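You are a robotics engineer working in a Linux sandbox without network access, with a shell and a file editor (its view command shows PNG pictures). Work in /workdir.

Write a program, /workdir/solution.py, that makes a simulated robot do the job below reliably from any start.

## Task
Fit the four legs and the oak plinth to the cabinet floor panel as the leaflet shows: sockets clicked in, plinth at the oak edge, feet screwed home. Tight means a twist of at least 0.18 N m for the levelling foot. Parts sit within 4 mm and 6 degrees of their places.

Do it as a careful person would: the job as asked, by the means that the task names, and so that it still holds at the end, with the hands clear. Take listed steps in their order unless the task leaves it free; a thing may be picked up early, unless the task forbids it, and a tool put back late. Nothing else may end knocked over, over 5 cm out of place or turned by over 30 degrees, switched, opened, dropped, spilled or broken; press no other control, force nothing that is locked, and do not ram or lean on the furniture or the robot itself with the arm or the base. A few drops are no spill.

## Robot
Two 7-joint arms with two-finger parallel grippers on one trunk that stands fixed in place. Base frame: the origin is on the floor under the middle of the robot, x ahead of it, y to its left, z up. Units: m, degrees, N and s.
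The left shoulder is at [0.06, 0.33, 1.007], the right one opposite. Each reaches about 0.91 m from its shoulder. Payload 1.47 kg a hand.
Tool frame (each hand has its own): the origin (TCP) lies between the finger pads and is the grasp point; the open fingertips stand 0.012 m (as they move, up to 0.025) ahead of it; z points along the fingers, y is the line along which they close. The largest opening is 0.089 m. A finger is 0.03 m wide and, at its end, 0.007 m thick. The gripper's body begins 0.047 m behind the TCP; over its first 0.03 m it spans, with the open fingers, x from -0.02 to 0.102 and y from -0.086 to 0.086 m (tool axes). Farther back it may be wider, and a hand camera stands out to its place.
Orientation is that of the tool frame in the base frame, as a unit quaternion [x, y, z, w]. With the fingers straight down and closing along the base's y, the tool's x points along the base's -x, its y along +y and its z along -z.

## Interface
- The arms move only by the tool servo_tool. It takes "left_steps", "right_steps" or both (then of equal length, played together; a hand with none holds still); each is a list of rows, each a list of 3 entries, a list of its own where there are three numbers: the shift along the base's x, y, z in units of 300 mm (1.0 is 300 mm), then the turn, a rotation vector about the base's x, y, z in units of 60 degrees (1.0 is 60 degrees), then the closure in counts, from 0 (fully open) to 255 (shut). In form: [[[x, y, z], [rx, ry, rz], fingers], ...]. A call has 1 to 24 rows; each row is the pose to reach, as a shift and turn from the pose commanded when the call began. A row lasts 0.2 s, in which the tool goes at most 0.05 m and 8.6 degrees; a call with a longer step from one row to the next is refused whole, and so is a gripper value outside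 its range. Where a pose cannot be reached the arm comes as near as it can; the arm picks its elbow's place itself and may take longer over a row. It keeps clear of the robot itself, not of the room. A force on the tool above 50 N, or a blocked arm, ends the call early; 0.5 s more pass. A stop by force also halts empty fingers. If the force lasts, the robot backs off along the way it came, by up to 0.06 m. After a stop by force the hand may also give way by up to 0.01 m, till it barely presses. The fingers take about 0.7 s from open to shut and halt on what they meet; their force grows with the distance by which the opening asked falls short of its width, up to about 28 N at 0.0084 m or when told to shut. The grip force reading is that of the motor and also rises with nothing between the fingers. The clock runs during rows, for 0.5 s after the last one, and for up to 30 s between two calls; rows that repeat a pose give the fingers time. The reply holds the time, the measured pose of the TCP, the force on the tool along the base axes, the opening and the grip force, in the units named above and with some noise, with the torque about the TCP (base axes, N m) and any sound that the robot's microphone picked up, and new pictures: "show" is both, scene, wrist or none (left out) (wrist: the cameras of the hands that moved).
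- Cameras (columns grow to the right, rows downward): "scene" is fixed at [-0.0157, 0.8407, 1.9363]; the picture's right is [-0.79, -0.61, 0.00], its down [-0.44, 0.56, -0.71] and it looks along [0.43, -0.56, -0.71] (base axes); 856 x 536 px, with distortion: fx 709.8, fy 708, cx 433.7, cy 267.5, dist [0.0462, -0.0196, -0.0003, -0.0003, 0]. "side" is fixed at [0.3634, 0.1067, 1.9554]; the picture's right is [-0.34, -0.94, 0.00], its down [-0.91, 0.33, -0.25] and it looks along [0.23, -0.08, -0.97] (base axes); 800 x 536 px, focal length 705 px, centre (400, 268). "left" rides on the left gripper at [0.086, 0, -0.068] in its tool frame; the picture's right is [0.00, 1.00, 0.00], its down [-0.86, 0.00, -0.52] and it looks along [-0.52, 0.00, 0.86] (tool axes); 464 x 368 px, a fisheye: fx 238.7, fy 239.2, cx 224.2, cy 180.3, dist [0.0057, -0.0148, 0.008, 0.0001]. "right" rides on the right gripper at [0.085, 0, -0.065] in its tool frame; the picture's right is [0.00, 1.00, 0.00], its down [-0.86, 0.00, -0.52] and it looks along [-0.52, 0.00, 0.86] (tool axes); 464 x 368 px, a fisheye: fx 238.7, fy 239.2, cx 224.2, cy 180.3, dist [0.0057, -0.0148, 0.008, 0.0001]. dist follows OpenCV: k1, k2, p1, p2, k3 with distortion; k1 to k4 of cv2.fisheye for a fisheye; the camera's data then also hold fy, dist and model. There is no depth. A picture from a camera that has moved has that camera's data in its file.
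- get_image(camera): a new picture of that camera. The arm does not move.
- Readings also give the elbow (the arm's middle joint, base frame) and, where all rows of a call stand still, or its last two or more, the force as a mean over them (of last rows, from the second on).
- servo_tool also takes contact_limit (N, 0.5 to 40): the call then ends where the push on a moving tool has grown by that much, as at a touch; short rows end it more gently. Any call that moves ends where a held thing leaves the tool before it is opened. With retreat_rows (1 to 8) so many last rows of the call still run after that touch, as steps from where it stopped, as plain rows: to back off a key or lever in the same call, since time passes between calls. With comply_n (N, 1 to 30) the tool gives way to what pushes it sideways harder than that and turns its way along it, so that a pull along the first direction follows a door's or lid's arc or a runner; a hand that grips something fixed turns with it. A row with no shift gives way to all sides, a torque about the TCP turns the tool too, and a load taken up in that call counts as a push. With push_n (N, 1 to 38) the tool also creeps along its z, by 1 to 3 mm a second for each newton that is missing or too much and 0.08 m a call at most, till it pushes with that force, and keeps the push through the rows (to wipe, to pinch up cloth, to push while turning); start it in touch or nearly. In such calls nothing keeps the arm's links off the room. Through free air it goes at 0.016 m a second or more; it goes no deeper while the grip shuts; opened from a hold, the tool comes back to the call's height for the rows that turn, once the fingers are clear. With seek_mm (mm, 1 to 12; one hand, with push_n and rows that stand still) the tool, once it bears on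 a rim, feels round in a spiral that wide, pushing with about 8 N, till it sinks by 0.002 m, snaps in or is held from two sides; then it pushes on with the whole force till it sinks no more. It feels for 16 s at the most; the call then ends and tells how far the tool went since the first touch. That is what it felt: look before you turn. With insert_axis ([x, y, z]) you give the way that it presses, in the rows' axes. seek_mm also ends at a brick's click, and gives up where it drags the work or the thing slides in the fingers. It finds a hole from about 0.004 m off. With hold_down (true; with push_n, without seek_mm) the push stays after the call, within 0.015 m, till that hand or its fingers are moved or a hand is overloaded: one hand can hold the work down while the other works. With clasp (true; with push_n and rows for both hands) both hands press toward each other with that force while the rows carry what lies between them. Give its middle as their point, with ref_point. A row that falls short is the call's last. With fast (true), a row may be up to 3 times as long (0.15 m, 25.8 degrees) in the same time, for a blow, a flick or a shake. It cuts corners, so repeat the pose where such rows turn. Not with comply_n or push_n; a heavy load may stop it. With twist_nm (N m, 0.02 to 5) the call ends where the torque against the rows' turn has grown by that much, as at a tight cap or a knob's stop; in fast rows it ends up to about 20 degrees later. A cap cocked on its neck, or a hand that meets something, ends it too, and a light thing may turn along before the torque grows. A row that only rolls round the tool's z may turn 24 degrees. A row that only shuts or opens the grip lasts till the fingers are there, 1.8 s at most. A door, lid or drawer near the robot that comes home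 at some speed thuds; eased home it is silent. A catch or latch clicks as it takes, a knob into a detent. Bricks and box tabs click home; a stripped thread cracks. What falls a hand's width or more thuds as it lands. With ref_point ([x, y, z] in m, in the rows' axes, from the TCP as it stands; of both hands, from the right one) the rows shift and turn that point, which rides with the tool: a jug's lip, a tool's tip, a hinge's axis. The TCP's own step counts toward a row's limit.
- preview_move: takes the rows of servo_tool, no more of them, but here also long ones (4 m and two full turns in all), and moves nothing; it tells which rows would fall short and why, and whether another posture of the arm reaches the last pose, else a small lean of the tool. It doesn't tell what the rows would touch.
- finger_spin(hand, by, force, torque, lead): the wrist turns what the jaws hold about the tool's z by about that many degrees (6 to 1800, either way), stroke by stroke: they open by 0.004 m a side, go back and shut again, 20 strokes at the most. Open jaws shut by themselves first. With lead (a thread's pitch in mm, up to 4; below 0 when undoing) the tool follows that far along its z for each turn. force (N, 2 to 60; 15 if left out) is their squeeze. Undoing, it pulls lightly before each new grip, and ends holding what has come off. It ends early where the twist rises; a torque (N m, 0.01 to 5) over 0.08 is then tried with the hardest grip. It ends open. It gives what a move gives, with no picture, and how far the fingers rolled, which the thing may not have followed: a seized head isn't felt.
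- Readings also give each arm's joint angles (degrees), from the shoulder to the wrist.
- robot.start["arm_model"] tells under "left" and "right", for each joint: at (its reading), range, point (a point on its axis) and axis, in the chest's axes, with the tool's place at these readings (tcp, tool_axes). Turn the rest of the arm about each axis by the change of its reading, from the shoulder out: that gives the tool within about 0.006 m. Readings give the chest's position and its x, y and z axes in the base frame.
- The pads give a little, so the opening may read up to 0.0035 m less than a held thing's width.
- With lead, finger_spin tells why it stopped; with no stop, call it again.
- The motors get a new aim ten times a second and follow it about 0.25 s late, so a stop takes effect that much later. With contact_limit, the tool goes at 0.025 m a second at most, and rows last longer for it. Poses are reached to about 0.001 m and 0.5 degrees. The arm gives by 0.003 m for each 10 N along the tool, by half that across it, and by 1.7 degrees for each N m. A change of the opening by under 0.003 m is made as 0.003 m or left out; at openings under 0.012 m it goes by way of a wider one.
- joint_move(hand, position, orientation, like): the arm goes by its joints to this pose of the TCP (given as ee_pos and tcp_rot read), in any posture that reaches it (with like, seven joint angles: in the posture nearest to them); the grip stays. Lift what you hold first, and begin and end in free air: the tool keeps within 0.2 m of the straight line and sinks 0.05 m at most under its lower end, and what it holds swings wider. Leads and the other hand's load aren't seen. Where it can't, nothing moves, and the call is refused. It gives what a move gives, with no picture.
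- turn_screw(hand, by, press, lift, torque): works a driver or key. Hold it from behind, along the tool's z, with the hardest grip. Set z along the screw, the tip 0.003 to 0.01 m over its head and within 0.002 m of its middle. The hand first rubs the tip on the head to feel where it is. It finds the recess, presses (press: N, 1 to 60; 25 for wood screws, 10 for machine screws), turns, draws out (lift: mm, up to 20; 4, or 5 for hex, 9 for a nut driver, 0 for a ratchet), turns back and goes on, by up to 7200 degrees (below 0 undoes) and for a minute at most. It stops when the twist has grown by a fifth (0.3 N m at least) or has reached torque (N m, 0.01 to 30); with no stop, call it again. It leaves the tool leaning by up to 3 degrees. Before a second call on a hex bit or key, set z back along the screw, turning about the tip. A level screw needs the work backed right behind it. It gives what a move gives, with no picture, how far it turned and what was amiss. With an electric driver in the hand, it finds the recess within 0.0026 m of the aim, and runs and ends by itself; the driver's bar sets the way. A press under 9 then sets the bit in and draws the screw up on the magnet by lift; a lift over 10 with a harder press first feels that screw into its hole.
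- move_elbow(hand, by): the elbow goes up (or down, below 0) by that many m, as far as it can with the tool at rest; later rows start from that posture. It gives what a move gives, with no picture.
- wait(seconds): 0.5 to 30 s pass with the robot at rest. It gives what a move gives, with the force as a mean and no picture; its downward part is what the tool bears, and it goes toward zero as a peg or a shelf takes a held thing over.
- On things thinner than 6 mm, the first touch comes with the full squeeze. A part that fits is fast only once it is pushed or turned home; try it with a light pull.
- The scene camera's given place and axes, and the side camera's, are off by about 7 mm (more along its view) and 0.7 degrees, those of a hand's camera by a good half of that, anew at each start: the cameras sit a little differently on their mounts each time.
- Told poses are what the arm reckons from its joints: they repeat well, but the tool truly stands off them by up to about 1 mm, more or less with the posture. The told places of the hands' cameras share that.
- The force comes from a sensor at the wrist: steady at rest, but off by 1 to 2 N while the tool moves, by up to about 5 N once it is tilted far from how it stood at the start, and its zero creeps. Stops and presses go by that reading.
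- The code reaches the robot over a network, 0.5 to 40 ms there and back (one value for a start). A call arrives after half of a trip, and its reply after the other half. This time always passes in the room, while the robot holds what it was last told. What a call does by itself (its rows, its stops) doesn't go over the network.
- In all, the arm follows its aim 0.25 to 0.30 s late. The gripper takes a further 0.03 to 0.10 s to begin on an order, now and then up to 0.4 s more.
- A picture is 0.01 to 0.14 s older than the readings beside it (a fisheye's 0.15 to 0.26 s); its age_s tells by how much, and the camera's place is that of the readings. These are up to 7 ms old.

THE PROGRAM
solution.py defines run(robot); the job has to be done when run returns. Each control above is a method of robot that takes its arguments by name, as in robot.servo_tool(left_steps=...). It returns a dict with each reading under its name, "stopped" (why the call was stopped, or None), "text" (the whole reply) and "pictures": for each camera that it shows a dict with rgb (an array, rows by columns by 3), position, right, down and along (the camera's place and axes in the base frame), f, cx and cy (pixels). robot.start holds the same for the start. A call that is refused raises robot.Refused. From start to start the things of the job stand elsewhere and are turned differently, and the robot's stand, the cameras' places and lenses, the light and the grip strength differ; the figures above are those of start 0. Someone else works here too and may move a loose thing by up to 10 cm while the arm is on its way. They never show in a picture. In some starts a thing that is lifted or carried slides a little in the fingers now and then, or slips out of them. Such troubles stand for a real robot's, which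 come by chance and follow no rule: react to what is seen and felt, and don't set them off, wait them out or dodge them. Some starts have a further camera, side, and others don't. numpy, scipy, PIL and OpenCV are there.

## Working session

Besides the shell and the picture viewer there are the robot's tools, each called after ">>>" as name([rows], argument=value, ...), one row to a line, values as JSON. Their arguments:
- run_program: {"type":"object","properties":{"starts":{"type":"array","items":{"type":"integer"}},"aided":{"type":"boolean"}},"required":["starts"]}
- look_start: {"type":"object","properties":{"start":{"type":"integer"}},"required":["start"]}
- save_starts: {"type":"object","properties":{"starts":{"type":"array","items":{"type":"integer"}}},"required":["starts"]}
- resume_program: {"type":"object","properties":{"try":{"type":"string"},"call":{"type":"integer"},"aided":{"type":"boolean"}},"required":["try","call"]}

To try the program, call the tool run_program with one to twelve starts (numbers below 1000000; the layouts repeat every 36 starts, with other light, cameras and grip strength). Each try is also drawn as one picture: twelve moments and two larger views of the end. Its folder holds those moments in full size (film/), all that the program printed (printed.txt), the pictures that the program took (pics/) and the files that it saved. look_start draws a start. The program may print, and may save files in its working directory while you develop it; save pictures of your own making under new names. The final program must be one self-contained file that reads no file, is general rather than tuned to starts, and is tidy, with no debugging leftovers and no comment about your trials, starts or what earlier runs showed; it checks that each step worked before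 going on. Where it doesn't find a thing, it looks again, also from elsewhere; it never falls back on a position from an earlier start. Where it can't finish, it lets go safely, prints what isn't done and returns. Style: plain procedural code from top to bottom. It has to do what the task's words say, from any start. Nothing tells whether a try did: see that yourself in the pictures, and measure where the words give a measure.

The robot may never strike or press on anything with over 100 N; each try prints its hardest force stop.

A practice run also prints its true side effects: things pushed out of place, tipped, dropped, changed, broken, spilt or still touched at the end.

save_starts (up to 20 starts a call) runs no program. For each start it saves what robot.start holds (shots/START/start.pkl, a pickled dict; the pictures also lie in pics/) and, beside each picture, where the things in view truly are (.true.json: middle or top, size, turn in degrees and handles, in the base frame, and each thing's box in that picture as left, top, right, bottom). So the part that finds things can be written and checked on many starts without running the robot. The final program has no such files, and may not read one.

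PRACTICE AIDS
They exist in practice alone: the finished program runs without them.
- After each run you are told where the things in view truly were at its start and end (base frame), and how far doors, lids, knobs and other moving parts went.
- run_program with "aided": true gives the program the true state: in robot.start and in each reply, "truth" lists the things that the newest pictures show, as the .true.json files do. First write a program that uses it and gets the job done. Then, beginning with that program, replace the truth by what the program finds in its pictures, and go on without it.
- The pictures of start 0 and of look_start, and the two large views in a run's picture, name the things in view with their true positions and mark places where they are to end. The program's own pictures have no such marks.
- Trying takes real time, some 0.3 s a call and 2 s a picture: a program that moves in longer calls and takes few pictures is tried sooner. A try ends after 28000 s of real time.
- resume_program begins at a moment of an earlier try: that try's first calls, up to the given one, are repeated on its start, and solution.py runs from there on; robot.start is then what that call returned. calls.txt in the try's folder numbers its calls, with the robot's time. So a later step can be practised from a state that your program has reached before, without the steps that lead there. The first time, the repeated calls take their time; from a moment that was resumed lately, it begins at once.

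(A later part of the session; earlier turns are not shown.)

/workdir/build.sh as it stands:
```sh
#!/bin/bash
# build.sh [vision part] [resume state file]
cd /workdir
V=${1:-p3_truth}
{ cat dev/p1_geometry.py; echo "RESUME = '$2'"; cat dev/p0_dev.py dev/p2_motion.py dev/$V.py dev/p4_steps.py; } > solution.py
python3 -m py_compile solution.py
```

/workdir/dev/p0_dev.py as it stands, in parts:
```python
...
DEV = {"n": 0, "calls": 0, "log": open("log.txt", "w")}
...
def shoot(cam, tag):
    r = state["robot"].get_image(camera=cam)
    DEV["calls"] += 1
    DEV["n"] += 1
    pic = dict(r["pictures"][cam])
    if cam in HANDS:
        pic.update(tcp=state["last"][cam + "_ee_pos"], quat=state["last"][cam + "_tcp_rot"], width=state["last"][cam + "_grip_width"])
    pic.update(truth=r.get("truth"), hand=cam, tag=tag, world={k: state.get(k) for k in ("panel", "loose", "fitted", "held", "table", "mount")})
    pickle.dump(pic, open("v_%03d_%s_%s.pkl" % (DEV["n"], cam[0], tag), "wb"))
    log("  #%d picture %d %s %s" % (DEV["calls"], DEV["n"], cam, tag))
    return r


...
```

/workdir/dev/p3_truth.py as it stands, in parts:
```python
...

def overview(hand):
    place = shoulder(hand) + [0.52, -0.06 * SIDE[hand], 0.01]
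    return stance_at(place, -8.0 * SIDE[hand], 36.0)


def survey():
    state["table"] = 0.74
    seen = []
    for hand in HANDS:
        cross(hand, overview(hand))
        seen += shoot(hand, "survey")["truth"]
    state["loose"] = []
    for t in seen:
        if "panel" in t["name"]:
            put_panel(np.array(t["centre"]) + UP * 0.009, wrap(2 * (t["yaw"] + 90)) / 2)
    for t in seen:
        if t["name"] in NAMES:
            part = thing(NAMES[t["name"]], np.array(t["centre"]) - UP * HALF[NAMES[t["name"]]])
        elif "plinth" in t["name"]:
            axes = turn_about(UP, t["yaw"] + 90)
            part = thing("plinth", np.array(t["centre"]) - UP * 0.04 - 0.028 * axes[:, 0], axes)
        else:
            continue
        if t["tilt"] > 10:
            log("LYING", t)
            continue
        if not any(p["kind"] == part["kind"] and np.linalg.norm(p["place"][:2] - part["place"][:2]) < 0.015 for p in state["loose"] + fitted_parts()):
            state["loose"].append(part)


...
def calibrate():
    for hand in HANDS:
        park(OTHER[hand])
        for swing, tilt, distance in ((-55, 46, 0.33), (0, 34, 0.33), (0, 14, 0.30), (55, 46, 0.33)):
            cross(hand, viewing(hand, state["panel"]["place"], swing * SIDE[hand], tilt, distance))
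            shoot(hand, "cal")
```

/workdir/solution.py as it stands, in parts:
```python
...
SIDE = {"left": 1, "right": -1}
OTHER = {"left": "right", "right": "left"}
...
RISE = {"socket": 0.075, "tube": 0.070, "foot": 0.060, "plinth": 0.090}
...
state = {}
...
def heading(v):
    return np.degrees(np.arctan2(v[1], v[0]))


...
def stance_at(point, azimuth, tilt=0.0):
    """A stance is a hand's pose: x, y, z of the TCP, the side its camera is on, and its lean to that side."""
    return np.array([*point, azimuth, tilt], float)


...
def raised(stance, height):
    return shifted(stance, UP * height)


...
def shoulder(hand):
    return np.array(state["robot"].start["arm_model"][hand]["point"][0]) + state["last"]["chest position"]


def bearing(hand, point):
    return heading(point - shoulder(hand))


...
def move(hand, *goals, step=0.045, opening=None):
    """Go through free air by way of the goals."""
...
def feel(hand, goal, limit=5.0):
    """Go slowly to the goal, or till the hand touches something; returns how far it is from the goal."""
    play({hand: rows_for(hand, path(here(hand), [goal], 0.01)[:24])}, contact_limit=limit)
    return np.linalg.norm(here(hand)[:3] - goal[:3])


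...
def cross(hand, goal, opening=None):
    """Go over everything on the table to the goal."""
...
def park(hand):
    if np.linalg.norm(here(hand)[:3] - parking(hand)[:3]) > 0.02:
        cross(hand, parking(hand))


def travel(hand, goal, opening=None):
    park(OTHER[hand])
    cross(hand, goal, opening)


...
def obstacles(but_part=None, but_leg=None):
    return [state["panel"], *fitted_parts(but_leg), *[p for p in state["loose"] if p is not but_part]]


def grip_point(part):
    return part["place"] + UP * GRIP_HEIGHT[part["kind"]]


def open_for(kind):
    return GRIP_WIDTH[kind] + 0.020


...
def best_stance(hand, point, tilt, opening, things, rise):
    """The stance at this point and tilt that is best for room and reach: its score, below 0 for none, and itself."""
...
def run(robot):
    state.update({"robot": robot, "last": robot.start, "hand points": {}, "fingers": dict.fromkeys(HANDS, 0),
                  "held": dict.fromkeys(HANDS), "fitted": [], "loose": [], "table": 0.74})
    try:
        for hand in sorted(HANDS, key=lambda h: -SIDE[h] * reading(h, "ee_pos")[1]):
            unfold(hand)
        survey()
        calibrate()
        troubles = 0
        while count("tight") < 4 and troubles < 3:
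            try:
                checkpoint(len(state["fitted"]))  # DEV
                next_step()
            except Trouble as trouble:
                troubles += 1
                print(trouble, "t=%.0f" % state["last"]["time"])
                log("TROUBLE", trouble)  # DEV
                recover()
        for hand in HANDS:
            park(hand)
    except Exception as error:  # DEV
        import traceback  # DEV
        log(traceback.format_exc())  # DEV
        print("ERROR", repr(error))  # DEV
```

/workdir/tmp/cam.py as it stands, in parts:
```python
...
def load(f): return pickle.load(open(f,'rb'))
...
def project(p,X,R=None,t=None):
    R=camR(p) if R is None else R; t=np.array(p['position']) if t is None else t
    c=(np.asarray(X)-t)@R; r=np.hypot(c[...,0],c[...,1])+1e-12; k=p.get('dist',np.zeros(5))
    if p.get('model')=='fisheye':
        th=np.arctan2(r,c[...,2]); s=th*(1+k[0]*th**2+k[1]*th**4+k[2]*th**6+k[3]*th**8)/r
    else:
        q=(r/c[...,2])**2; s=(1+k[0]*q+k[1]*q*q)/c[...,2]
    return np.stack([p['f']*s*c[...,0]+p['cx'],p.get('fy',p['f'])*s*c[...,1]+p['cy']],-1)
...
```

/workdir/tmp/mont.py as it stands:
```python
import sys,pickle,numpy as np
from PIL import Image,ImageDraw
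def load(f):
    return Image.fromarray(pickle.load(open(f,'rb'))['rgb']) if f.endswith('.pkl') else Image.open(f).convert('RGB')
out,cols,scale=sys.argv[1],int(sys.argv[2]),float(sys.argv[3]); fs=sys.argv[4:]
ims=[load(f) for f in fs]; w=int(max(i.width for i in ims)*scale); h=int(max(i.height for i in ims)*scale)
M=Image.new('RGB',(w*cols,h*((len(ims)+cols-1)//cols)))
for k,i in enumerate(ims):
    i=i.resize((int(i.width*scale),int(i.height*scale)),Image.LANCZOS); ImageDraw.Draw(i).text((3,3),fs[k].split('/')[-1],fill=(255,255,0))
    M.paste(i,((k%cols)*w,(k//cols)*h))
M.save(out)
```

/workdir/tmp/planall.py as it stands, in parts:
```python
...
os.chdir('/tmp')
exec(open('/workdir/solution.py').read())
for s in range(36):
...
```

View /workdir/tmp/a.png

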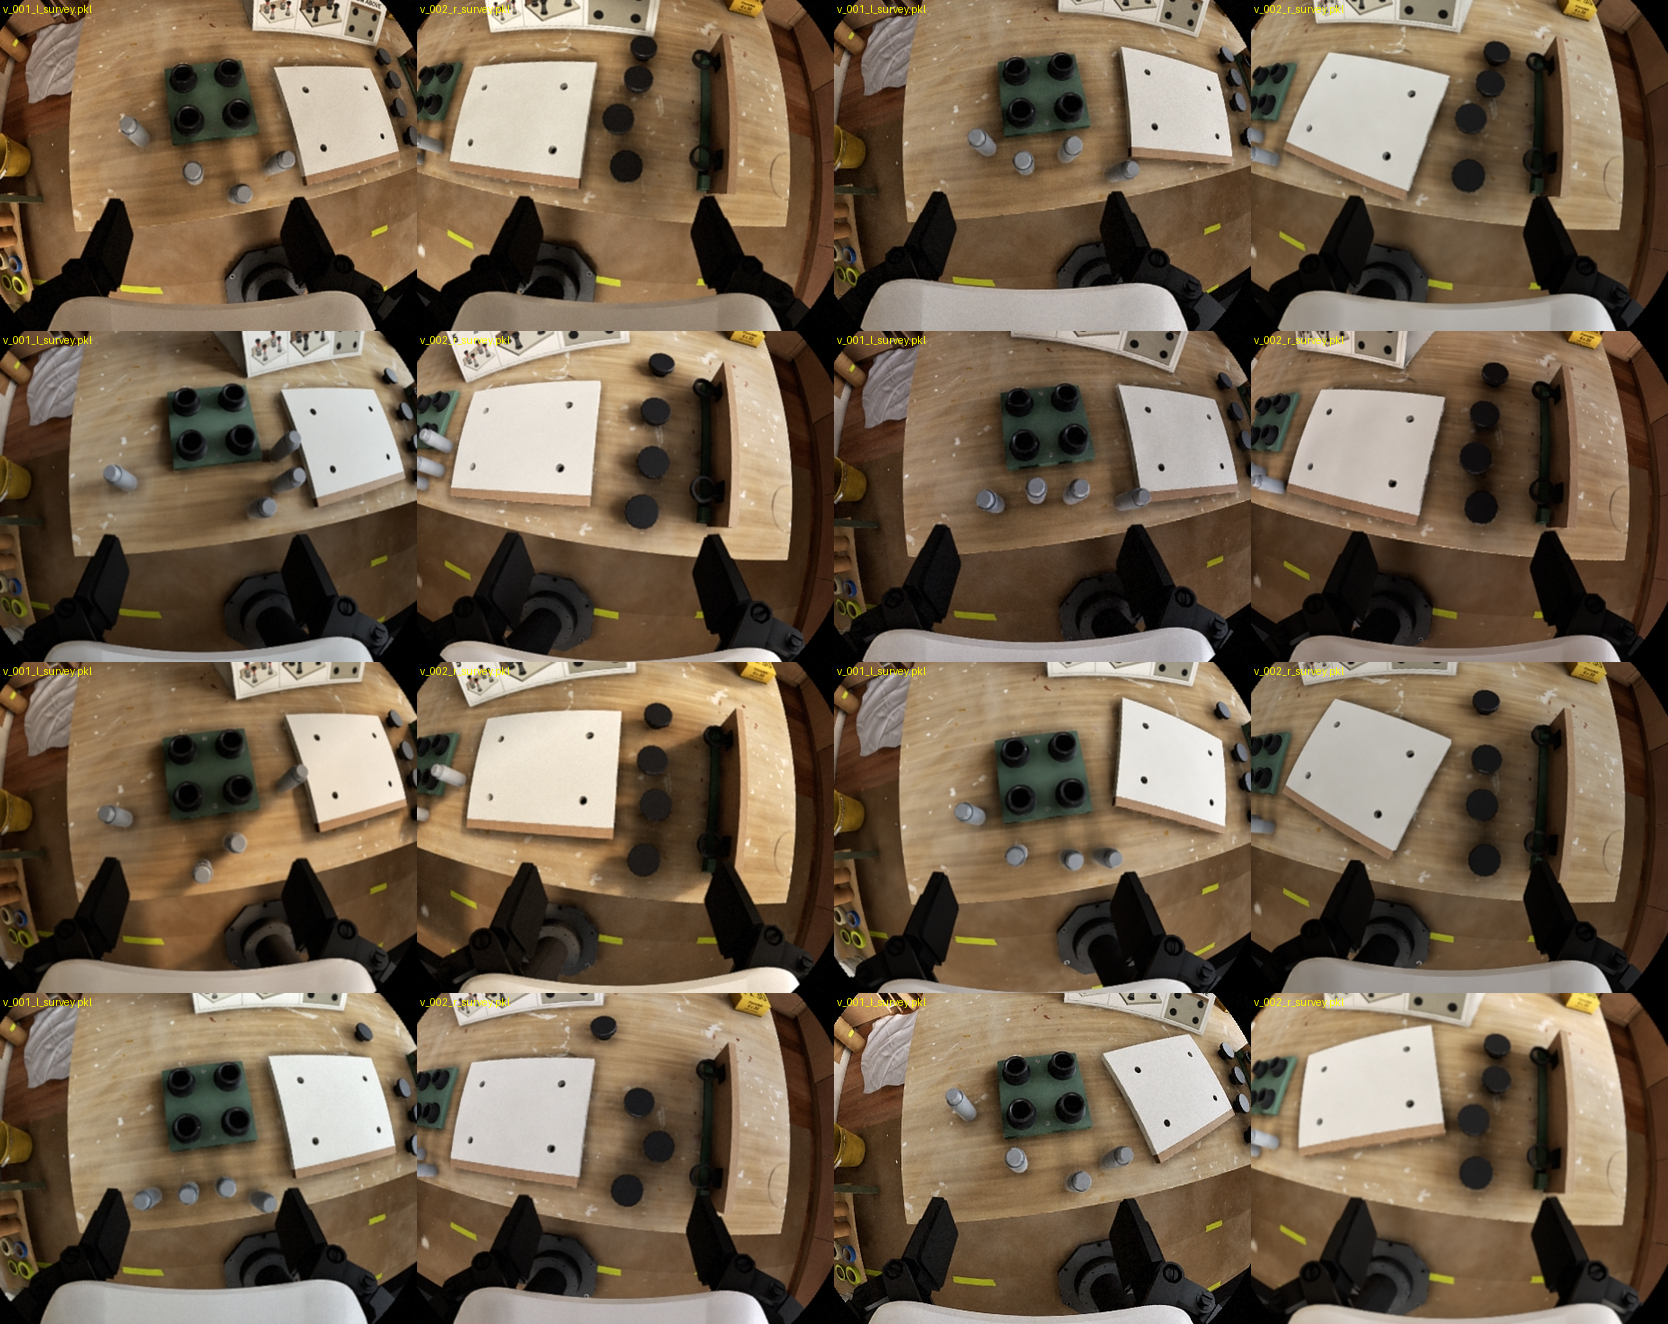

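```bash
cd /workdir && cat > tmp/col.py <<'E'
from cam import *
import glob
from scipy import ndimage as ni
def samp(p,X):
    uv=project(p,X); ok=(uv[:,0]>2)&(uv[:,0]<460)&(uv[:,1]>2)&(uv[:,1]<220)
    return p['rgb'][uv[ok,1].astype(int),uv[ok,0].astype(int)].astype(float)
def disc(c,r,n=60):
    g=np.random.default_rng(0); a=g.uniform(0,6.3,n); q=r*np.sqrt(g.uniform(0,1,n)); return np.array(c)+np.c_[q*np.cos(a),q*np.sin(a),0*a]
for d in sorted(glob.glob('../runs/013*')+glob.glob('../runs/014*')+glob.glob('../runs/012_start[467]')+glob.glob('../runs/011*')):
  for h in 'lr':
    fs=sorted(glob.glob(d+'/v_*_%s_*.pkl'%h))[:5]; W=[];out={}
    for f in fs:
        p=load(f)
        if p['tag'] not in('survey','cal'): continue
        for t in p['truth']:
            if 'panel' in t['name']:
                s=samp(p,disc(np.array(t['centre'])+[0,0,.009],0.05))
                if len(s): W.append(np.median(s,0))
    if not W: continue
    w=np.mean(W,0); w/=w.mean()
    for f in fs:
        p=load(f)
        if p['tag'] not in('survey','cal'): continue
        for t in p['truth']:
            k=t['name'].split()[-1]
            if k in('tube','foot'): out.setdefault(k,[]).append(samp(p,disc(np.array(t['centre'])+[0,0,{'tube':0.03,'foot':.017}[k]],{'tube':0.004,'foot':.015}[k])))
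        out.setdefault('wood',[]).append(samp(p,np.vstack([disc([.86,.15,.74],.02),disc([.53,-.2,.74],.01),disc([.8,.45,.74],.04),disc([.7,-.6,.74],.03),disc([.85,.35,.74],.02)])))
        out.setdefault('green',[]).append(samp(p,disc([.725,.24,.758],.01)))
    s='%s %s W %s lv %3.0f-%3.0f |'%(d[-11:],h,np.round(w,2),np.min(np.mean(W,1)),np.max(np.mean(W,1)))
    for k in('wood','tube','foot','green'):
        if k not in out: continue
        c=np.vstack(out[k])/w
        if len(c)<10: continue
        S=c.sum(1)+40; wa=(c[:,0]-c[:,2])/S; gr=(c[:,1]-c[:,0])/S
        q=lambda v,f:' '.join(f%x for x in np.percentile(v,[10,50,90]))
        s+=' %s v %s %s |'%(k[0],q(c.mean(1),'%3.0f'),q(100*(gr if k=='green' else wa),'%3.0f'))
    print(s)
E
cd tmp && python3 col.py
```

```text
/011_start0 l W [1.   1.01 1.  ] lv 185-208 | w v  88 102 112  12  13  15 | t v  88 124 155  -5  -5  -4 | f v  57  63  69  -5  -5  -4 | g v  51  56  62   6   7   8 |
/011_start0 r W [1.07 1.01 0.91] lv 172-180 | w v  73 123 161   3  10  14 | f v  20  25  34  -3  -1   1 | g v  45  46  46   6   7   7 |
/012_start4 l W [1.02 1.01 0.97] lv 182-254 | w v  66 162 189  10  12  20 | t v 137 158 182  -4  -3  -2 | f v  67  93 184  -4  -3  -2 | g v  88  91  95   6   7   7 |
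/012_start4 r W [1.02 1.01 0.97] lv 179-179 | w v 115 124 163   6  10  12 | t v 118 131 152  -5  -5  -4 | f v  18  23  27  -4  -2   1 | g v  61  67  70   6   7   8 |
/012_start6 l W [1.04 1.02 0.94] lv 179-211 | w v 100 120 155   7  12  14 | t v 119 127 157  -4  -4  -3 | f v  27  34  67  -5  -3  -2 | g v  51  52  55   7   8   8 |
/012_start6 r W [1.05 1.02 0.93] lv 154-154 | w v  83  93 116   9  11  14 | f v   7  11  14  -1   2   5 | g v  18  35  43   1   6   8 |
/012_start7 l W [1.02 1.01 0.98] lv 165-215 | w v  56 139 160   8  11  22 | t v 129 137 162  -3  -3  -2 | f v  49  75 168  -5  -4  -3 | g v  76  81  86   7   7   8 |
/012_start7 r W [1.03 1.01 0.96] lv 221-221 | w v 146 159 185   6  11  12 | t v 155 168 172  -4  -4  -4 | f v  31  33  37  -1  -0   1 | g v  84  90  92   5   6   7 |
/013_start1 l W [1.08 1.02 0.9 ] lv 180-202 | w v  83 116 135  11  13  17 | t v  79 117 131  -3  -2  -1 | f v  21  35  65  -1   0   3 | g v  53  60  70   6   6   7 |
/013_start1 r W [1.06 1.01 0.93] lv 183-210 | w v 110 125 141  11  13  15 | t v  66 107 144  -3  -2  -1 | f v  16  21  29   0   3   6 | g v  28  58  68   1   6   7 |
013_start14 l W [1.03 1.   0.97] lv 161-184 | w v  43 101 117  11  13  19 | t v  76 113 151  -6  -4  -1 | f v  11  27  53  -6  -4   1 | g v  53  58  61   6   7   8 |
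013_start14 r W [1.05 1.   0.95] lv 164-187 | w v  94 109 122  10  12  14 | t v  89 115 151  -7  -6  -5 | f v  12  15  25  -4   1   3 | g v   8  51  61  -0   7   8 |
/013_start2 l W [1.04 1.01 0.96] lv 175-209 | w v 102 121 142   9  12  14 | t v  91 119 144  -4  -3  -1 | f v  37  60 111  -5  -4  -2 | g v  53  61  71   6   7   8 |
/013_start2 r W [1.02 1.01 0.97] lv 190-204 | w v 123 134 144  10  12  13 | t v  91 109 129  -5  -5  -4 | f v  24  26  55  -4  -1  -0 | g v  45  63  67   6   7   8 |
/013_start3 l W [1.   1.01 0.99] lv 152-213 | w v  41 138 202   0  11  21 | t v  36 110 180  -4  -2   4 | f v  43  78 128  -4  -3  -2 | g v  81  84  88   6   7   7 |
/013_start3 r W [1.03 1.   0.96] lv 222-245 | w v 131 152 223   0   9  12 | t v 128 185 201  -4  -3  -3 | f v  34  63 156  -4  -3  -1 | g v  35  83  93   3   7   7 |
014_start11 l W [1.02 1.01 0.98] lv 202-229 | w v 129 140 160   9  11  13 | t v  69 100 147  -5  -3  -3 | f v  34  67 122  -5  -4  -2 | g v  61  70  81   7   7   8 |
014_start11 r W [1.03 1.01 0.97] lv 174-198 | w v 113 126 148   7  11  12 | t v  76  96 128  -5  -4  -3 | f v  22  45  82  -5  -4  -1 | g v  55  61  72   6   7   8 |
014_start17 l W [1.   1.01 0.99] lv 201-228 | w v 133 146 164  10  11  12 | t v 119 131 144  -4  -4  -3 | f v  32  66  96  -5  -4  -2 | g v  69  75  78   6   7   8 |
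014_start17 r W [1.02 1.   0.98] lv 205-218 | w v 142 155 176   7  11  12 | t v  93 113 144  -5  -4  -3 | f v  25  36  82  -4  -2   0 | g v  69  74  83   7   7   8 |
/014_start5 l W [1.04 0.99 0.97] lv 192-220 | w v 117 132 154   8  12  14 | t v 109 118 144  -5  -4  -1 | f v  26  43  71  -4  -3   1 | g v  59  61  64   5   6   7 |
/014_start5 r W [1.06 1.   0.94] lv 138-170 | w v  89 106 129   7  12  14 | t v  80 112 151  -5  -4  -4 | f v  13  24  45  -4  -1   3 | g v  45  52  59   6   6   7 |
/014_start8 l W [1.08 1.01 0.91] lv 215-234 | w v 111 124 169  11  12  13 | t v  59 134 160  -3  -1  -0 | f v  32  53  89  -3  -1   1 | g v  47  50  52   6   7   7 |
/014_start8 r W [1.06 1.01 0.93] lv 202-223 | w v  92 119 175   9  12  13 | t v 146 164 185  -2  -1  -0 | f v  27  46  82  -3  -1   3 | g v  41  48  53   6   7   8 |
```

```bash
cd /workdir && python3 - <<'E'
s=open('dev/p3_truth.py').read()
s=s.replace('''def overview(hand):
    place = shoulder(hand) + [0.52, -0.06 * SIDE[hand], 0.01]
    return stance_at(place, -8.0 * SIDE[hand], 36.0)''','''def overview(hand, aside):
    place = shoulder(hand) + [0.53, aside * SIDE[hand], 0.0]
    return stance_at(place, 0.5 * bearing(hand, place), 33.0)''')
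s=s.replace('''        cross(hand, overview(hand))
        seen += shoot(hand, "survey")["truth"]''','''        park(OTHER[hand])
        for aside in (0.06, -0.20):
            cross(hand, overview(hand, aside))
            seen += shoot(hand, "survey")["truth"]''')
s=s.replace("((-55, 46, 0.33), (0, 34, 0.33), (0, 14, 0.30), (55, 46, 0.33))","((-55, 46, 0.33), (0, 14, 0.30), (55, 46, 0.33))")
s+='''

def collect():
    for kind, hand, n in (("foot", "right", 2), ("plinth", "right", 1), ("socket", "left", 1), ("tube", "left", 2)):
        for part in sorted([p for p in state["loose"] if p["kind"] == kind], key=lambda p: p["place"][0])[:n]:
            if kind == "plinth":
                grasp = stance_at(grip_point(part), heading(part["axes"][:, 0]) - 90)
            else:
                grasp = max((best_stance(hand, grip_point(part), t, open_for(kind), obstacles(but_part=part), RISE[kind]) for t in (0, 15, 25, 32)), key=lambda b: b[0])[1]
            travel(hand, raised(grasp, RISE[kind]), open_for(kind))
            move(hand, raised(grasp, {"socket": 0.030, "tube": 0.055, "foot": 0.030, "plinth": 0.055}[kind]))
            shoot(hand, kind)
            feel(hand, grasp)
            shoot(hand, "at" + kind)
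            move(hand, raised(grasp, RISE[kind]))
'''
open('dev/p3_collect.py','w').write(s)
s=open('dev/p0_dev.py').read()
s=s.replace('''    r = state["robot"].get_image(camera=cam)
''','''    state["last"] = state["robot"].wait(seconds=0.5)
    DEV["calls"] += 1
    r = state["robot"].get_image(camera=cam)
''')
open('dev/p0_dev.py','w').write(s)
E
./build.sh p3_collect && python3 - <<'E'
s=open('/workdir/solution.py').read()
s=s.replace("        troubles = 0\n","        collect()\n        return\n")
open('/workdir/solution.py','w').write(s)
E
```

```text
(no output)
```

>>> run_program(starts=[54,65,70,80,39,45,60,103], aided=true)

```text
start 54: the program ran to its end; ended at 110 s after 84 calls; force stops 0; side effects: none; picture: runs/016_start54/film.png
truly, at the start (base frame, m): cabinet floor panel middle [0.745, -0.09, 0.749], turned -93.0 degrees; leg tube middle [0.564, 0.139, 0.787], turned -98.0 degrees; leg tube middle [0.613, 0.174, 0.787], turned -96.0 degrees; leg tube middle [0.604, 0.242, 0.787], turned -74.0 degrees; leg tube middle [0.641, 0.386, 0.787], turned -103.0 degrees; oak plinth middle [0.715, -0.419, 0.788], turned 0.0 degrees; leg socket middle [0.682, 0.283, 0.766], turned -90.0 degrees; levelling foot middle [0.587, -0.326, 0.757], turned -81.0 degrees; leg socket middle [0.682, 0.197, 0.766], turned -90.0 degrees; levelling foot middle [0.669, -0.305, 0.757], turned -94.0 degrees; leg socket middle [0.768, 0.283, 0.766], turned -90.0 degrees; levelling foot middle [0.754, -0.327, 0.757], turned -109.0 degrees; leg socket middle [0.768, 0.197, 0.766], turned -90.0 degrees; levelling foot middle [0.899, -0.317, 0.757], turned -106.0 degrees
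truly, at the end (base frame, m): cabinet floor panel middle [0.745, -0.09, 0.749], turned -93.0 degrees; leg tube middle [0.564, 0.139, 0.787], turned -98.0 degrees; leg tube middle [0.613, 0.174, 0.787], turned -96.0 degrees; leg tube middle [0.604, 0.242, 0.787], turned -74.0 degrees; leg tube middle [0.641, 0.386, 0.787], turned -103.0 degrees; oak plinth middle [0.715, -0.419, 0.788], turned 0.0 degrees; leg socket middle [0.682, 0.283, 0.766], turned -90.0 degrees; levelling foot middle [0.587, -0.326, 0.757], turned -81.0 degrees; leg socket middle [0.682, 0.197, 0.766], turned -90.0 degrees; levelling foot middle [0.669, -0.305, 0.757], turned -94.0 degrees; leg socket middle [0.768, 0.283, 0.766], turned -90.0 degrees; levelling foot middle [0.754, -0.327, 0.757], turned -109.0 degrees; leg socket middle [0.768, 0.197, 0.766], turned -90.0 degrees; levelling foot middle [0.899, -0.317, 0.757], turned -106.0 degrees

start 65: the program ran to its end; ended at 108 s after 84 calls; force stops 0; side effects: none; picture: runs/016_start65/film.png
truly, at the start (base frame, m): cabinet floor panel middle [0.734, -0.082, 0.749], turned -81.0 degrees; leg tube middle [0.626, 0.12, 0.787], turned -99.0 degrees; leg tube middle [0.616, 0.219, 0.787], turned -89.0 degrees; leg tube middle [0.553, 0.268, 0.787], turned -89.0 degrees; leg tube middle [0.704, 0.376, 0.787], turned -96.0 degrees; oak plinth middle [0.715, -0.419, 0.788], turned 0.0 degrees; leg socket middle [0.682, 0.283, 0.766], turned -90.0 degrees; levelling foot middle [0.565, -0.34, 0.757], turned -87.0 degrees; leg socket middle [0.682, 0.197, 0.766], turned -90.0 degrees; levelling foot middle [0.644, -0.333, 0.757], turned -86.0 degrees; leg socket middle [0.768, 0.283, 0.766], turned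 -90.0 degrees; levelling foot middle [0.73, -0.308, 0.757], turned -67.0 degrees; leg socket middle [0.768, 0.197, 0.766], turned -90.0 degrees; levelling foot middle [0.88, -0.329, 0.757], turned -63.0 degrees
truly, at the end (base frame, m): cabinet floor panel middle [0.734, -0.082, 0.749], turned -81.0 degrees; leg tube middle [0.626, 0.12, 0.787], turned -99.0 degrees; leg tube middle [0.616, 0.219, 0.787], turned -89.0 degrees; leg tube middle [0.553, 0.268, 0.787], turned -89.0 degrees; leg tube middle [0.704, 0.376, 0.787], turned -96.0 degrees; oak plinth middle [0.715, -0.419, 0.788], turned 0.0 degrees; leg socket middle [0.682, 0.283, 0.766], turned -90.0 degrees; levelling foot middle [0.565, -0.34, 0.757], turned -87.0 degrees; leg socket middle [0.682, 0.197, 0.766], turned -90.0 degrees; levelling foot middle [0.644, -0.333, 0.757], turned -86.0 degrees; leg socket middle [0.768, 0.283, 0.766], turned -90.0 degrees; levelling foot middle [0.73, -0.308, 0.757], turned -67.0 degrees; leg socket middle [0.768, 0.197, 0.766], turned -90.0 degrees; levelling foot middle [0.88, -0.329, 0.757], turned -63.0 degrees

start 70: the program ran to its end; ended at 112 s after 84 calls; force stops 0; side effects: none; picture: runs/016_start70/film.png
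truly, at the start (base frame, m): cabinet floor panel middle [0.709, -0.075, 0.749], turned -91.0 degrees; leg tube middle [0.614, 0.112, 0.787], turned -107.0 degrees; leg tube middle [0.59, 0.178, 0.787], turned -113.0 degrees; leg tube middle [0.56, 0.303, 0.787], turned -90.0 degrees; leg tube middle [0.653, 0.365, 0.787], turned -87.0 degrees; oak plinth middle [0.715, -0.419, 0.788], turned 0.0 degrees; leg socket middle [0.682, 0.283, 0.766], turned -90.0 degrees; levelling foot middle [0.578, -0.305, 0.757], turned -64.0 degrees; leg socket middle [0.682, 0.197, 0.766], turned -90.0 degrees; levelling foot middle [0.677, -0.271, 0.757], turned -92.0 degrees; leg socket middle [0.768, 0.283, 0.766], turned -90.0 degrees; levelling foot middle [0.753, -0.325, 0.757], turned -82.0 degrees; leg socket middle [0.768, 0.197, 0.766], turned -90.0 degrees; levelling foot middle [0.834, -0.292, 0.757], turned -84.0 degrees
truly, at the end (base frame, m): cabinet floor panel middle [0.709, -0.075, 0.749], turned -91.0 degrees; leg tube middle [0.614, 0.112, 0.787], turned -107.0 degrees; leg tube middle [0.59, 0.178, 0.787], turned -113.0 degrees; leg tube middle [0.56, 0.303, 0.787], turned -90.0 degrees; leg tube middle [0.653, 0.365, 0.787], turned -87.0 degrees; oak plinth middle [0.715, -0.419, 0.788], turned 0.0 degrees; leg socket middle [0.682, 0.283, 0.766], turned -90.0 degrees; levelling foot middle [0.578, -0.305, 0.757], turned -64.0 degrees; leg socket middle [0.682, 0.197, 0.766], turned -90.0 degrees; levelling foot middle [0.677, -0.271, 0.757], turned -92.0 degrees; leg socket middle [0.768, 0.283, 0.766], turned -90.0 degrees; levelling foot middle [0.753, -0.325, 0.757], turned -82.0 degrees; leg socket middle [0.768, 0.197, 0.766], turned -90.0 degrees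; levelling foot middle [0.834, -0.292, 0.757], turned -84.0 degrees

start 80: the program ran to its end; ended at 110 s after 84 calls; force stops 0; side effects: none; picture: runs/016_start80/film.png
truly, at the start (base frame, m): cabinet floor panel middle [0.72, -0.092, 0.749], turned -86.0 degrees; leg tube middle [0.686, 0.106, 0.787], turned -56.0 degrees; leg tube middle [0.595, 0.221, 0.787], turned -112.0 degrees; leg tube middle [0.559, 0.275, 0.787], turned -98.0 degrees; leg tube middle [0.663, 0.406, 0.787], turned -63.0 degrees; oak plinth middle [0.715, -0.419, 0.788], turned 0.0 degrees; leg socket middle [0.682, 0.283, 0.766], turned -90.0 degrees; levelling foot middle [0.582, -0.305, 0.757], turned -95.0 degrees; leg socket middle [0.682, 0.197, 0.766], turned -90.0 degrees; levelling foot middle [0.674, -0.314, 0.757], turned -75.0 degrees; leg socket middle [0.768, 0.283, 0.766], turned -90.0 degrees; levelling foot middle [0.752, -0.3, 0.757], turned -90.0 degrees; leg socket middle [0.768, 0.197, 0.766], turned -90.0 degrees; levelling foot middle [0.849, -0.304, 0.757], turned -57.0 degrees
truly, at the end (base frame, m): cabinet floor panel middle [0.72, -0.092, 0.749], turned -86.0 degrees; leg tube middle [0.686, 0.106, 0.787], turned -56.0 degrees; leg tube middle [0.595, 0.221, 0.787], turned -112.0 degrees; leg tube middle [0.559, 0.275, 0.787], turned -98.0 degrees; leg tube middle [0.663, 0.406, 0.787], turned -63.0 degrees; oak plinth middle [0.715, -0.419, 0.788], turned 0.0 degrees; leg socket middle [0.682, 0.283, 0.766], turned -90.0 degrees; levelling foot middle [0.582, -0.305, 0.757], turned -95.0 degrees; leg socket middle [0.682, 0.197, 0.766], turned -90.0 degrees; levelling foot middle [0.674, -0.314, 0.757], turned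 -75.0 degrees; leg socket middle [0.768, 0.283, 0.766], turned -90.0 degrees; levelling foot middle [0.752, -0.3, 0.757], turned -90.0 degrees; leg socket middle [0.768, 0.197, 0.766], turned -90.0 degrees; levelling foot middle [0.849, -0.304, 0.757], turned -57.0 degrees

start 39: the program ran to its end; ended at 106 s after 84 calls; force stops 0; side effects: none; picture: runs/016_start39/film.png
truly, at the start (base frame, m): cabinet floor panel middle [0.681, -0.072, 0.749], turned -85.0 degrees; leg tube middle [0.655, 0.129, 0.787], turned -122.0 degrees; leg tube middle [0.598, 0.136, 0.787], turned -111.0 degrees; leg tube middle [0.56, 0.19, 0.787], turned -94.0 degrees; leg tube middle [0.636, 0.403, 0.787], turned -65.0 degrees; oak plinth middle [0.715, -0.419, 0.788], turned 0.0 degrees; leg socket middle [0.682, 0.283, 0.766], turned -90.0 degrees; levelling foot middle [0.575, -0.317, 0.757], turned -90.0 degrees; leg socket middle [0.682, 0.197, 0.766], turned -90.0 degrees; levelling foot middle [0.658, -0.326, 0.757], turned -58.0 degrees; leg socket middle [0.768, 0.283, 0.766], turned -90.0 degrees; levelling foot middle [0.755, -0.322, 0.757], turned -67.0 degrees; leg socket middle [0.768, 0.197, 0.766], turned -90.0 degrees; levelling foot middle [0.876, -0.327, 0.757], turned -102.0 degrees
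truly, at the end (base frame, m): cabinet floor panel middle [0.681, -0.072, 0.749], turned -85.0 degrees; leg tube middle [0.655, 0.129, 0.787], turned -122.0 degrees; leg tube middle [0.598, 0.136, 0.787], turned -111.0 degrees; leg tube middle [0.56, 0.19, 0.787], turned -94.0 degrees; leg tube middle [0.636, 0.403, 0.787], turned -65.0 degrees; oak plinth middle [0.715, -0.419, 0.788], turned 0.0 degrees; leg socket middle [0.682, 0.283, 0.766], turned -90.0 degrees; levelling foot middle [0.575, -0.317, 0.757], turned -90.0 degrees; leg socket middle [0.682, 0.197, 0.766], turned -90.0 degrees; levelling foot middle [0.658, -0.326, 0.757], turned -58.0 degrees; leg socket middle [0.768, 0.283, 0.766], turned -90.0 degrees; levelling foot middle [0.755, -0.322, 0.757], turned -67.0 degrees; leg socket middle [0.768, 0.197, 0.766], turned -90.0 degrees; levelling foot middle [0.876, -0.327, 0.757], turned -102.0 degrees; leaflet middle [0.985, -0.024, 0.873], turned -73.0 degrees

start 45: the program ran to its end; ended at 112 s after 84 calls; force stops 0; side effects: none; picture: runs/016_start45/film.png
truly, at the start (base frame, m): cabinet floor panel middle [0.698, -0.082, 0.749], turned -78.0 degrees; leg tube middle [0.57, 0.129, 0.787], turned -87.0 degrees; leg tube middle [0.588, 0.178, 0.787], turned -86.0 degrees; leg tube middle [0.578, 0.284, 0.787], turned -76.0 degrees; leg tube middle [0.645, 0.373, 0.787], turned -80.0 degrees; oak plinth middle [0.715, -0.419, 0.788], turned 0.0 degrees; leg socket middle [0.682, 0.283, 0.766], turned -90.0 degrees; levelling foot middle [0.582, -0.312, 0.757], turned -82.0 degrees; leg socket middle [0.682, 0.197, 0.766], turned -90.0 degrees; levelling foot middle [0.659, -0.33, 0.757], turned -90.0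 degrees; leg socket middle [0.768, 0.283, 0.766], turned -90.0 degrees; levelling foot middle [0.755, -0.337, 0.757], turned -82.0 degrees; leg socket middle [0.768, 0.197, 0.766], turned -90.0 degrees; levelling foot middle [0.833, -0.322, 0.757], turned -84.0 degrees
truly, at the end (base frame, m): cabinet floor panel middle [0.698, -0.082, 0.749], turned -78.0 degrees; leg tube middle [0.57, 0.129, 0.787], turned -87.0 degrees; leg tube middle [0.588, 0.178, 0.787], turned -86.0 degrees; leg tube middle [0.578, 0.284, 0.787], turned -76.0 degrees; leg tube middle [0.645, 0.373, 0.787], turned -80.0 degrees; oak plinth middle [0.715, -0.419, 0.788], turned 0.0 degrees; leg socket middle [0.682, 0.283, 0.766], turned -90.0 degrees; levelling foot middle [0.582, -0.312, 0.757], turned -82.0 degrees; leg socket middle [0.682, 0.197, 0.766], turned -90.0 degrees; levelling foot middle [0.659, -0.33, 0.757], turned -90.0 degrees; leg socket middle [0.768, 0.283, 0.766], turned -90.0 degrees; levelling foot middle [0.755, -0.337, 0.757], turned -82.0 degrees; leg socket middle [0.768, 0.197, 0.766], turned -90.0 degrees; levelling foot middle [0.833, -0.322, 0.757], turned -84.0 degrees

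start 60: the program ran to its end; ended at 110 s after 84 calls; force stops 0; side effects: none; picture: runs/016_start60/film.png
truly, at the start (base frame, m): cabinet floor panel middle [0.695, -0.063, 0.749], turned -87.0 degrees; leg tube middle [0.606, 0.143, 0.787], turned -67.0 degrees; leg tube middle [0.58, 0.222, 0.787], turned -80.0 degrees; leg tube middle [0.567, 0.285, 0.787], turned -108.0 degrees; leg tube middle [0.585, 0.347, 0.787], turned -61.0 degrees; oak plinth middle [0.715, -0.419, 0.788], turned 0.0 degrees; leg socket middle [0.682, 0.283, 0.766], turned -90.0 degrees; levelling foot middle [0.589, -0.291, 0.757], turned -97.0 degrees; leg socket middle [0.682, 0.197, 0.766], turned -90.0 degrees; levelling foot middle [0.669, -0.266, 0.757], turned -103.0 degrees; leg socket middle [0.768, 0.283, 0.766], turned -90.0 degrees; levelling foot middle [0.751, -0.319, 0.757], turned -86.0 degrees; leg socket middle [0.768, 0.197, 0.766], turned -90.0 degrees; levelling foot middle [0.844, -0.332, 0.757], turned -77.0 degrees
truly, at the end (base frame, m): cabinet floor panel middle [0.695, -0.063, 0.749], turned -87.0 degrees; leg tube middle [0.606, 0.143, 0.787], turned -67.0 degrees; leg tube middle [0.58, 0.222, 0.787], turned -80.0 degrees; leg tube middle [0.567, 0.285, 0.787], turned -108.0 degrees; leg tube middle [0.585, 0.347, 0.787], turned -61.0 degrees; oak plinth middle [0.715, -0.419, 0.788], turned 0.0 degrees; leg socket middle [0.682, 0.283, 0.766], turned -90.0 degrees; levelling foot middle [0.589, -0.291, 0.757], turned -97.0 degrees; leg socket middle [0.682, 0.197, 0.766], turned -90.0 degrees; levelling foot middle [0.669, -0.266, 0.757], turned -103.0 degrees; leg socket middle [0.768, 0.283, 0.766], turned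 -90.0 degrees; levelling foot middle [0.751, -0.319, 0.757], turned -86.0 degrees; leg socket middle [0.768, 0.197, 0.766], turned -90.0 degrees; levelling foot middle [0.844, -0.332, 0.757], turned -77.0 degrees

start 103: the program ran to its end; ended at 108 s after 84 calls; force stops 0; side effects: none; picture: runs/016_start103/film.png
truly, at the start (base frame, m): cabinet floor panel middle [0.713, -0.055, 0.749], turned -84.0 degrees; leg tube middle [0.596, 0.167, 0.787], turned -92.0 degrees; leg tube middle [0.578, 0.23, 0.787], turned -89.0 degrees; leg tube middle [0.581, 0.291, 0.787], turned -82.0 degrees; leg tube middle [0.642, 0.389, 0.787], turned -74.0 degrees; oak plinth middle [0.715, -0.419, 0.788], turned 0.0 degrees; leg socket middle [0.682, 0.283, 0.766], turned -90.0 degrees; levelling foot middle [0.558, -0.311, 0.757], turned -90.0 degrees; leg socket middle [0.682, 0.197, 0.766], turned -90.0 degrees; levelling foot middle [0.661, -0.279, 0.757], turned -87.0 degrees; leg socket middle [0.768, 0.283, 0.766], turned -90.0 degrees; levelling foot middle [0.761, -0.306, 0.757], turned -79.0 degrees; leg socket middle [0.768, 0.197, 0.766], turned -90.0 degrees; levelling foot middle [0.899, -0.287, 0.757], turned -50.0 degrees
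truly, at the end (base frame, m): cabinet floor panel middle [0.713, -0.055, 0.749], turned -84.0 degrees; leg tube middle [0.596, 0.167, 0.787], turned -92.0 degrees; leg tube middle [0.578, 0.23, 0.787], turned -89.0 degrees; leg tube middle [0.581, 0.291, 0.787], turned -82.0 degrees; leg tube middle [0.642, 0.389, 0.787], turned -74.0 degrees; oak plinth middle [0.715, -0.419, 0.788], turned 0.0 degrees; leg socket middle [0.682, 0.283, 0.766], turned -90.0 degrees; levelling foot middle [0.558, -0.311, 0.757], turned -90.0 degrees; leg socket middle [0.682, 0.197, 0.766], turned -90.0 degrees; levelling foot middle [0.661, -0.279, 0.757], turned -87.0 degrees; leg socket middle [0.768, 0.283, 0.766], turned -90.0 degrees; levelling foot middle [0.761, -0.306, 0.757], turned -79.0 degrees; leg socket middle [0.768, 0.197, 0.766], turned -90.0 degrees; levelling foot middle [0.899, -0.287, 0.757], turned -50.0 degrees
```

```bash
cd /workdir && cat tmp/planall.py && python3 - <<'E'
import json,glob
for k in (3,8,9,18,24):
    for f in glob.glob('/workdir/shots/%d/pics/*scene*.true.json'%k):
        d=json.load(open(f)); d=d if isinstance(d,list) else d.get('things',d)
        print(k,[(t['name'].split()[-1],t.get('centre',t.get('middle'))[:2]) for t in d if 'tube' in t['name'] or 'panel' in t['name']])
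E
d=runs/016_start80; python3 tmp/mont.py tmp/a.png 4 1.0 $d/v_00[1234]* $d/v_01[1256]* $d/v_01[789]* $d/v_020*
```

```text
import sys,pickle,time,types,json,glob,os
os.chdir('/tmp')
exec(open('/workdir/solution.py').read())
for s in range(36):
    st=pickle.load(open(f'/workdir/shots/{s}/start.pkl','rb'))
    state.update({'robot':types.SimpleNamespace(start=st),'last':st,'hand points':{},'table':0.74,'fitted':[],'loose':[]})
    T=[t for f in glob.glob(f'/workdir/shots/{s}/pics/*.true.json') for t in json.load(open(f))['things']]
    for t in T:
        if 'panel' in t['name']: put_panel(np.array(t["centre"]) + UP * 0.009, wrap(2 * (t["yaw"] + 90)) / 2)
        if t['name'] in NAMES:
            part = thing(NAMES[t["name"]], np.array(t["centre"]) - UP * HALF[NAMES[t["name"]]])
            if not any(np.linalg.norm(p['place']-part['place'])<0.01 for p in state['loose']): state['loose'].append(part)
    state['loose'].append(thing('plinth',[0.715,-0.447,0.748],turn_about(UP,90)))
    o='%2d '%(s); t0=time.time()
    for kind in('socket','tube','foot'):
        if kind=='foot': put_panel([0.63,-0.015,0.758],0); state['fitted'].append(('plinth',0)); state['loose'].pop()
        for n in range(4):
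            legs = [leg for leg in range(4) if (kind, leg) not in state["fitted"]]
            parts = [p for p in state["loose"] if p["kind"] == kind]
            plans = plan_carries(parts, [seat_of(kind, leg) for leg in legs], legs)
            c = min(len(parts), len(legs))
            pairs = max((list(zip(a, b)) for a in permutations(range(len(parts)), c) for b in combinations(range(len(legs)), c)), key=lambda pairs: sum(plans[pair][0] for pair in pairs))
            i, j = max(pairs, key=lambda pair: plans[pair][0]); part=parts[i]; leg=legs[j]
            if plans[i,j][0]<0: o+=' %dNONE  '%leg
            else:
                _,h,g,pc=plans[i,j]; o+=' %d%s%02d/%02d'%(leg,h[0].upper(),g[4],1000*min(clearance(g,open_for(kind),obstacles(part)),clearance(pc,open_for(kind),obstacles(but_leg=leg))))
            state['loose']=[p for p in state['loose'] if p is not part]
            state['fitted'].append((kind,leg))
        o+=' |'
    if 'NONE' in o or s<6: print(o,'%.1fs'%(time.time()-t0))
3 [('panel', [0.681, -0.072]), ('tube', [0.655, 0.129]), ('tube', [0.598, 0.136]), ('tube', [0.56, 0.19]), ('tube', [0.636, 0.403])]
8 [('panel', [0.72, -0.092]), ('tube', [0.686, 0.106]), ('tube', [0.595, 0.221]), ('tube', [0.559, 0.275]), ('tube', [0.663, 0.406])]
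9 [('panel', [0.698, -0.082]), ('tube', [0.57, 0.129]), ('tube', [0.588, 0.178]), ('tube', [0.578, 0.284]), ('tube', [0.645, 0.373])]
18 [('panel', [0.745, -0.09]), ('tube', [0.564, 0.139]), ('tube', [0.613, 0.173]), ('tube', [0.604, 0.241]), ('tube', [0.642, 0.386])]
24 [('panel', [0.695, -0.063]), ('tube', [0.606, 0.143]), ('tube', [0.58, 0.222]), ('tube', [0.567, 0.285]), ('tube', [0.585, 0.347])]
```

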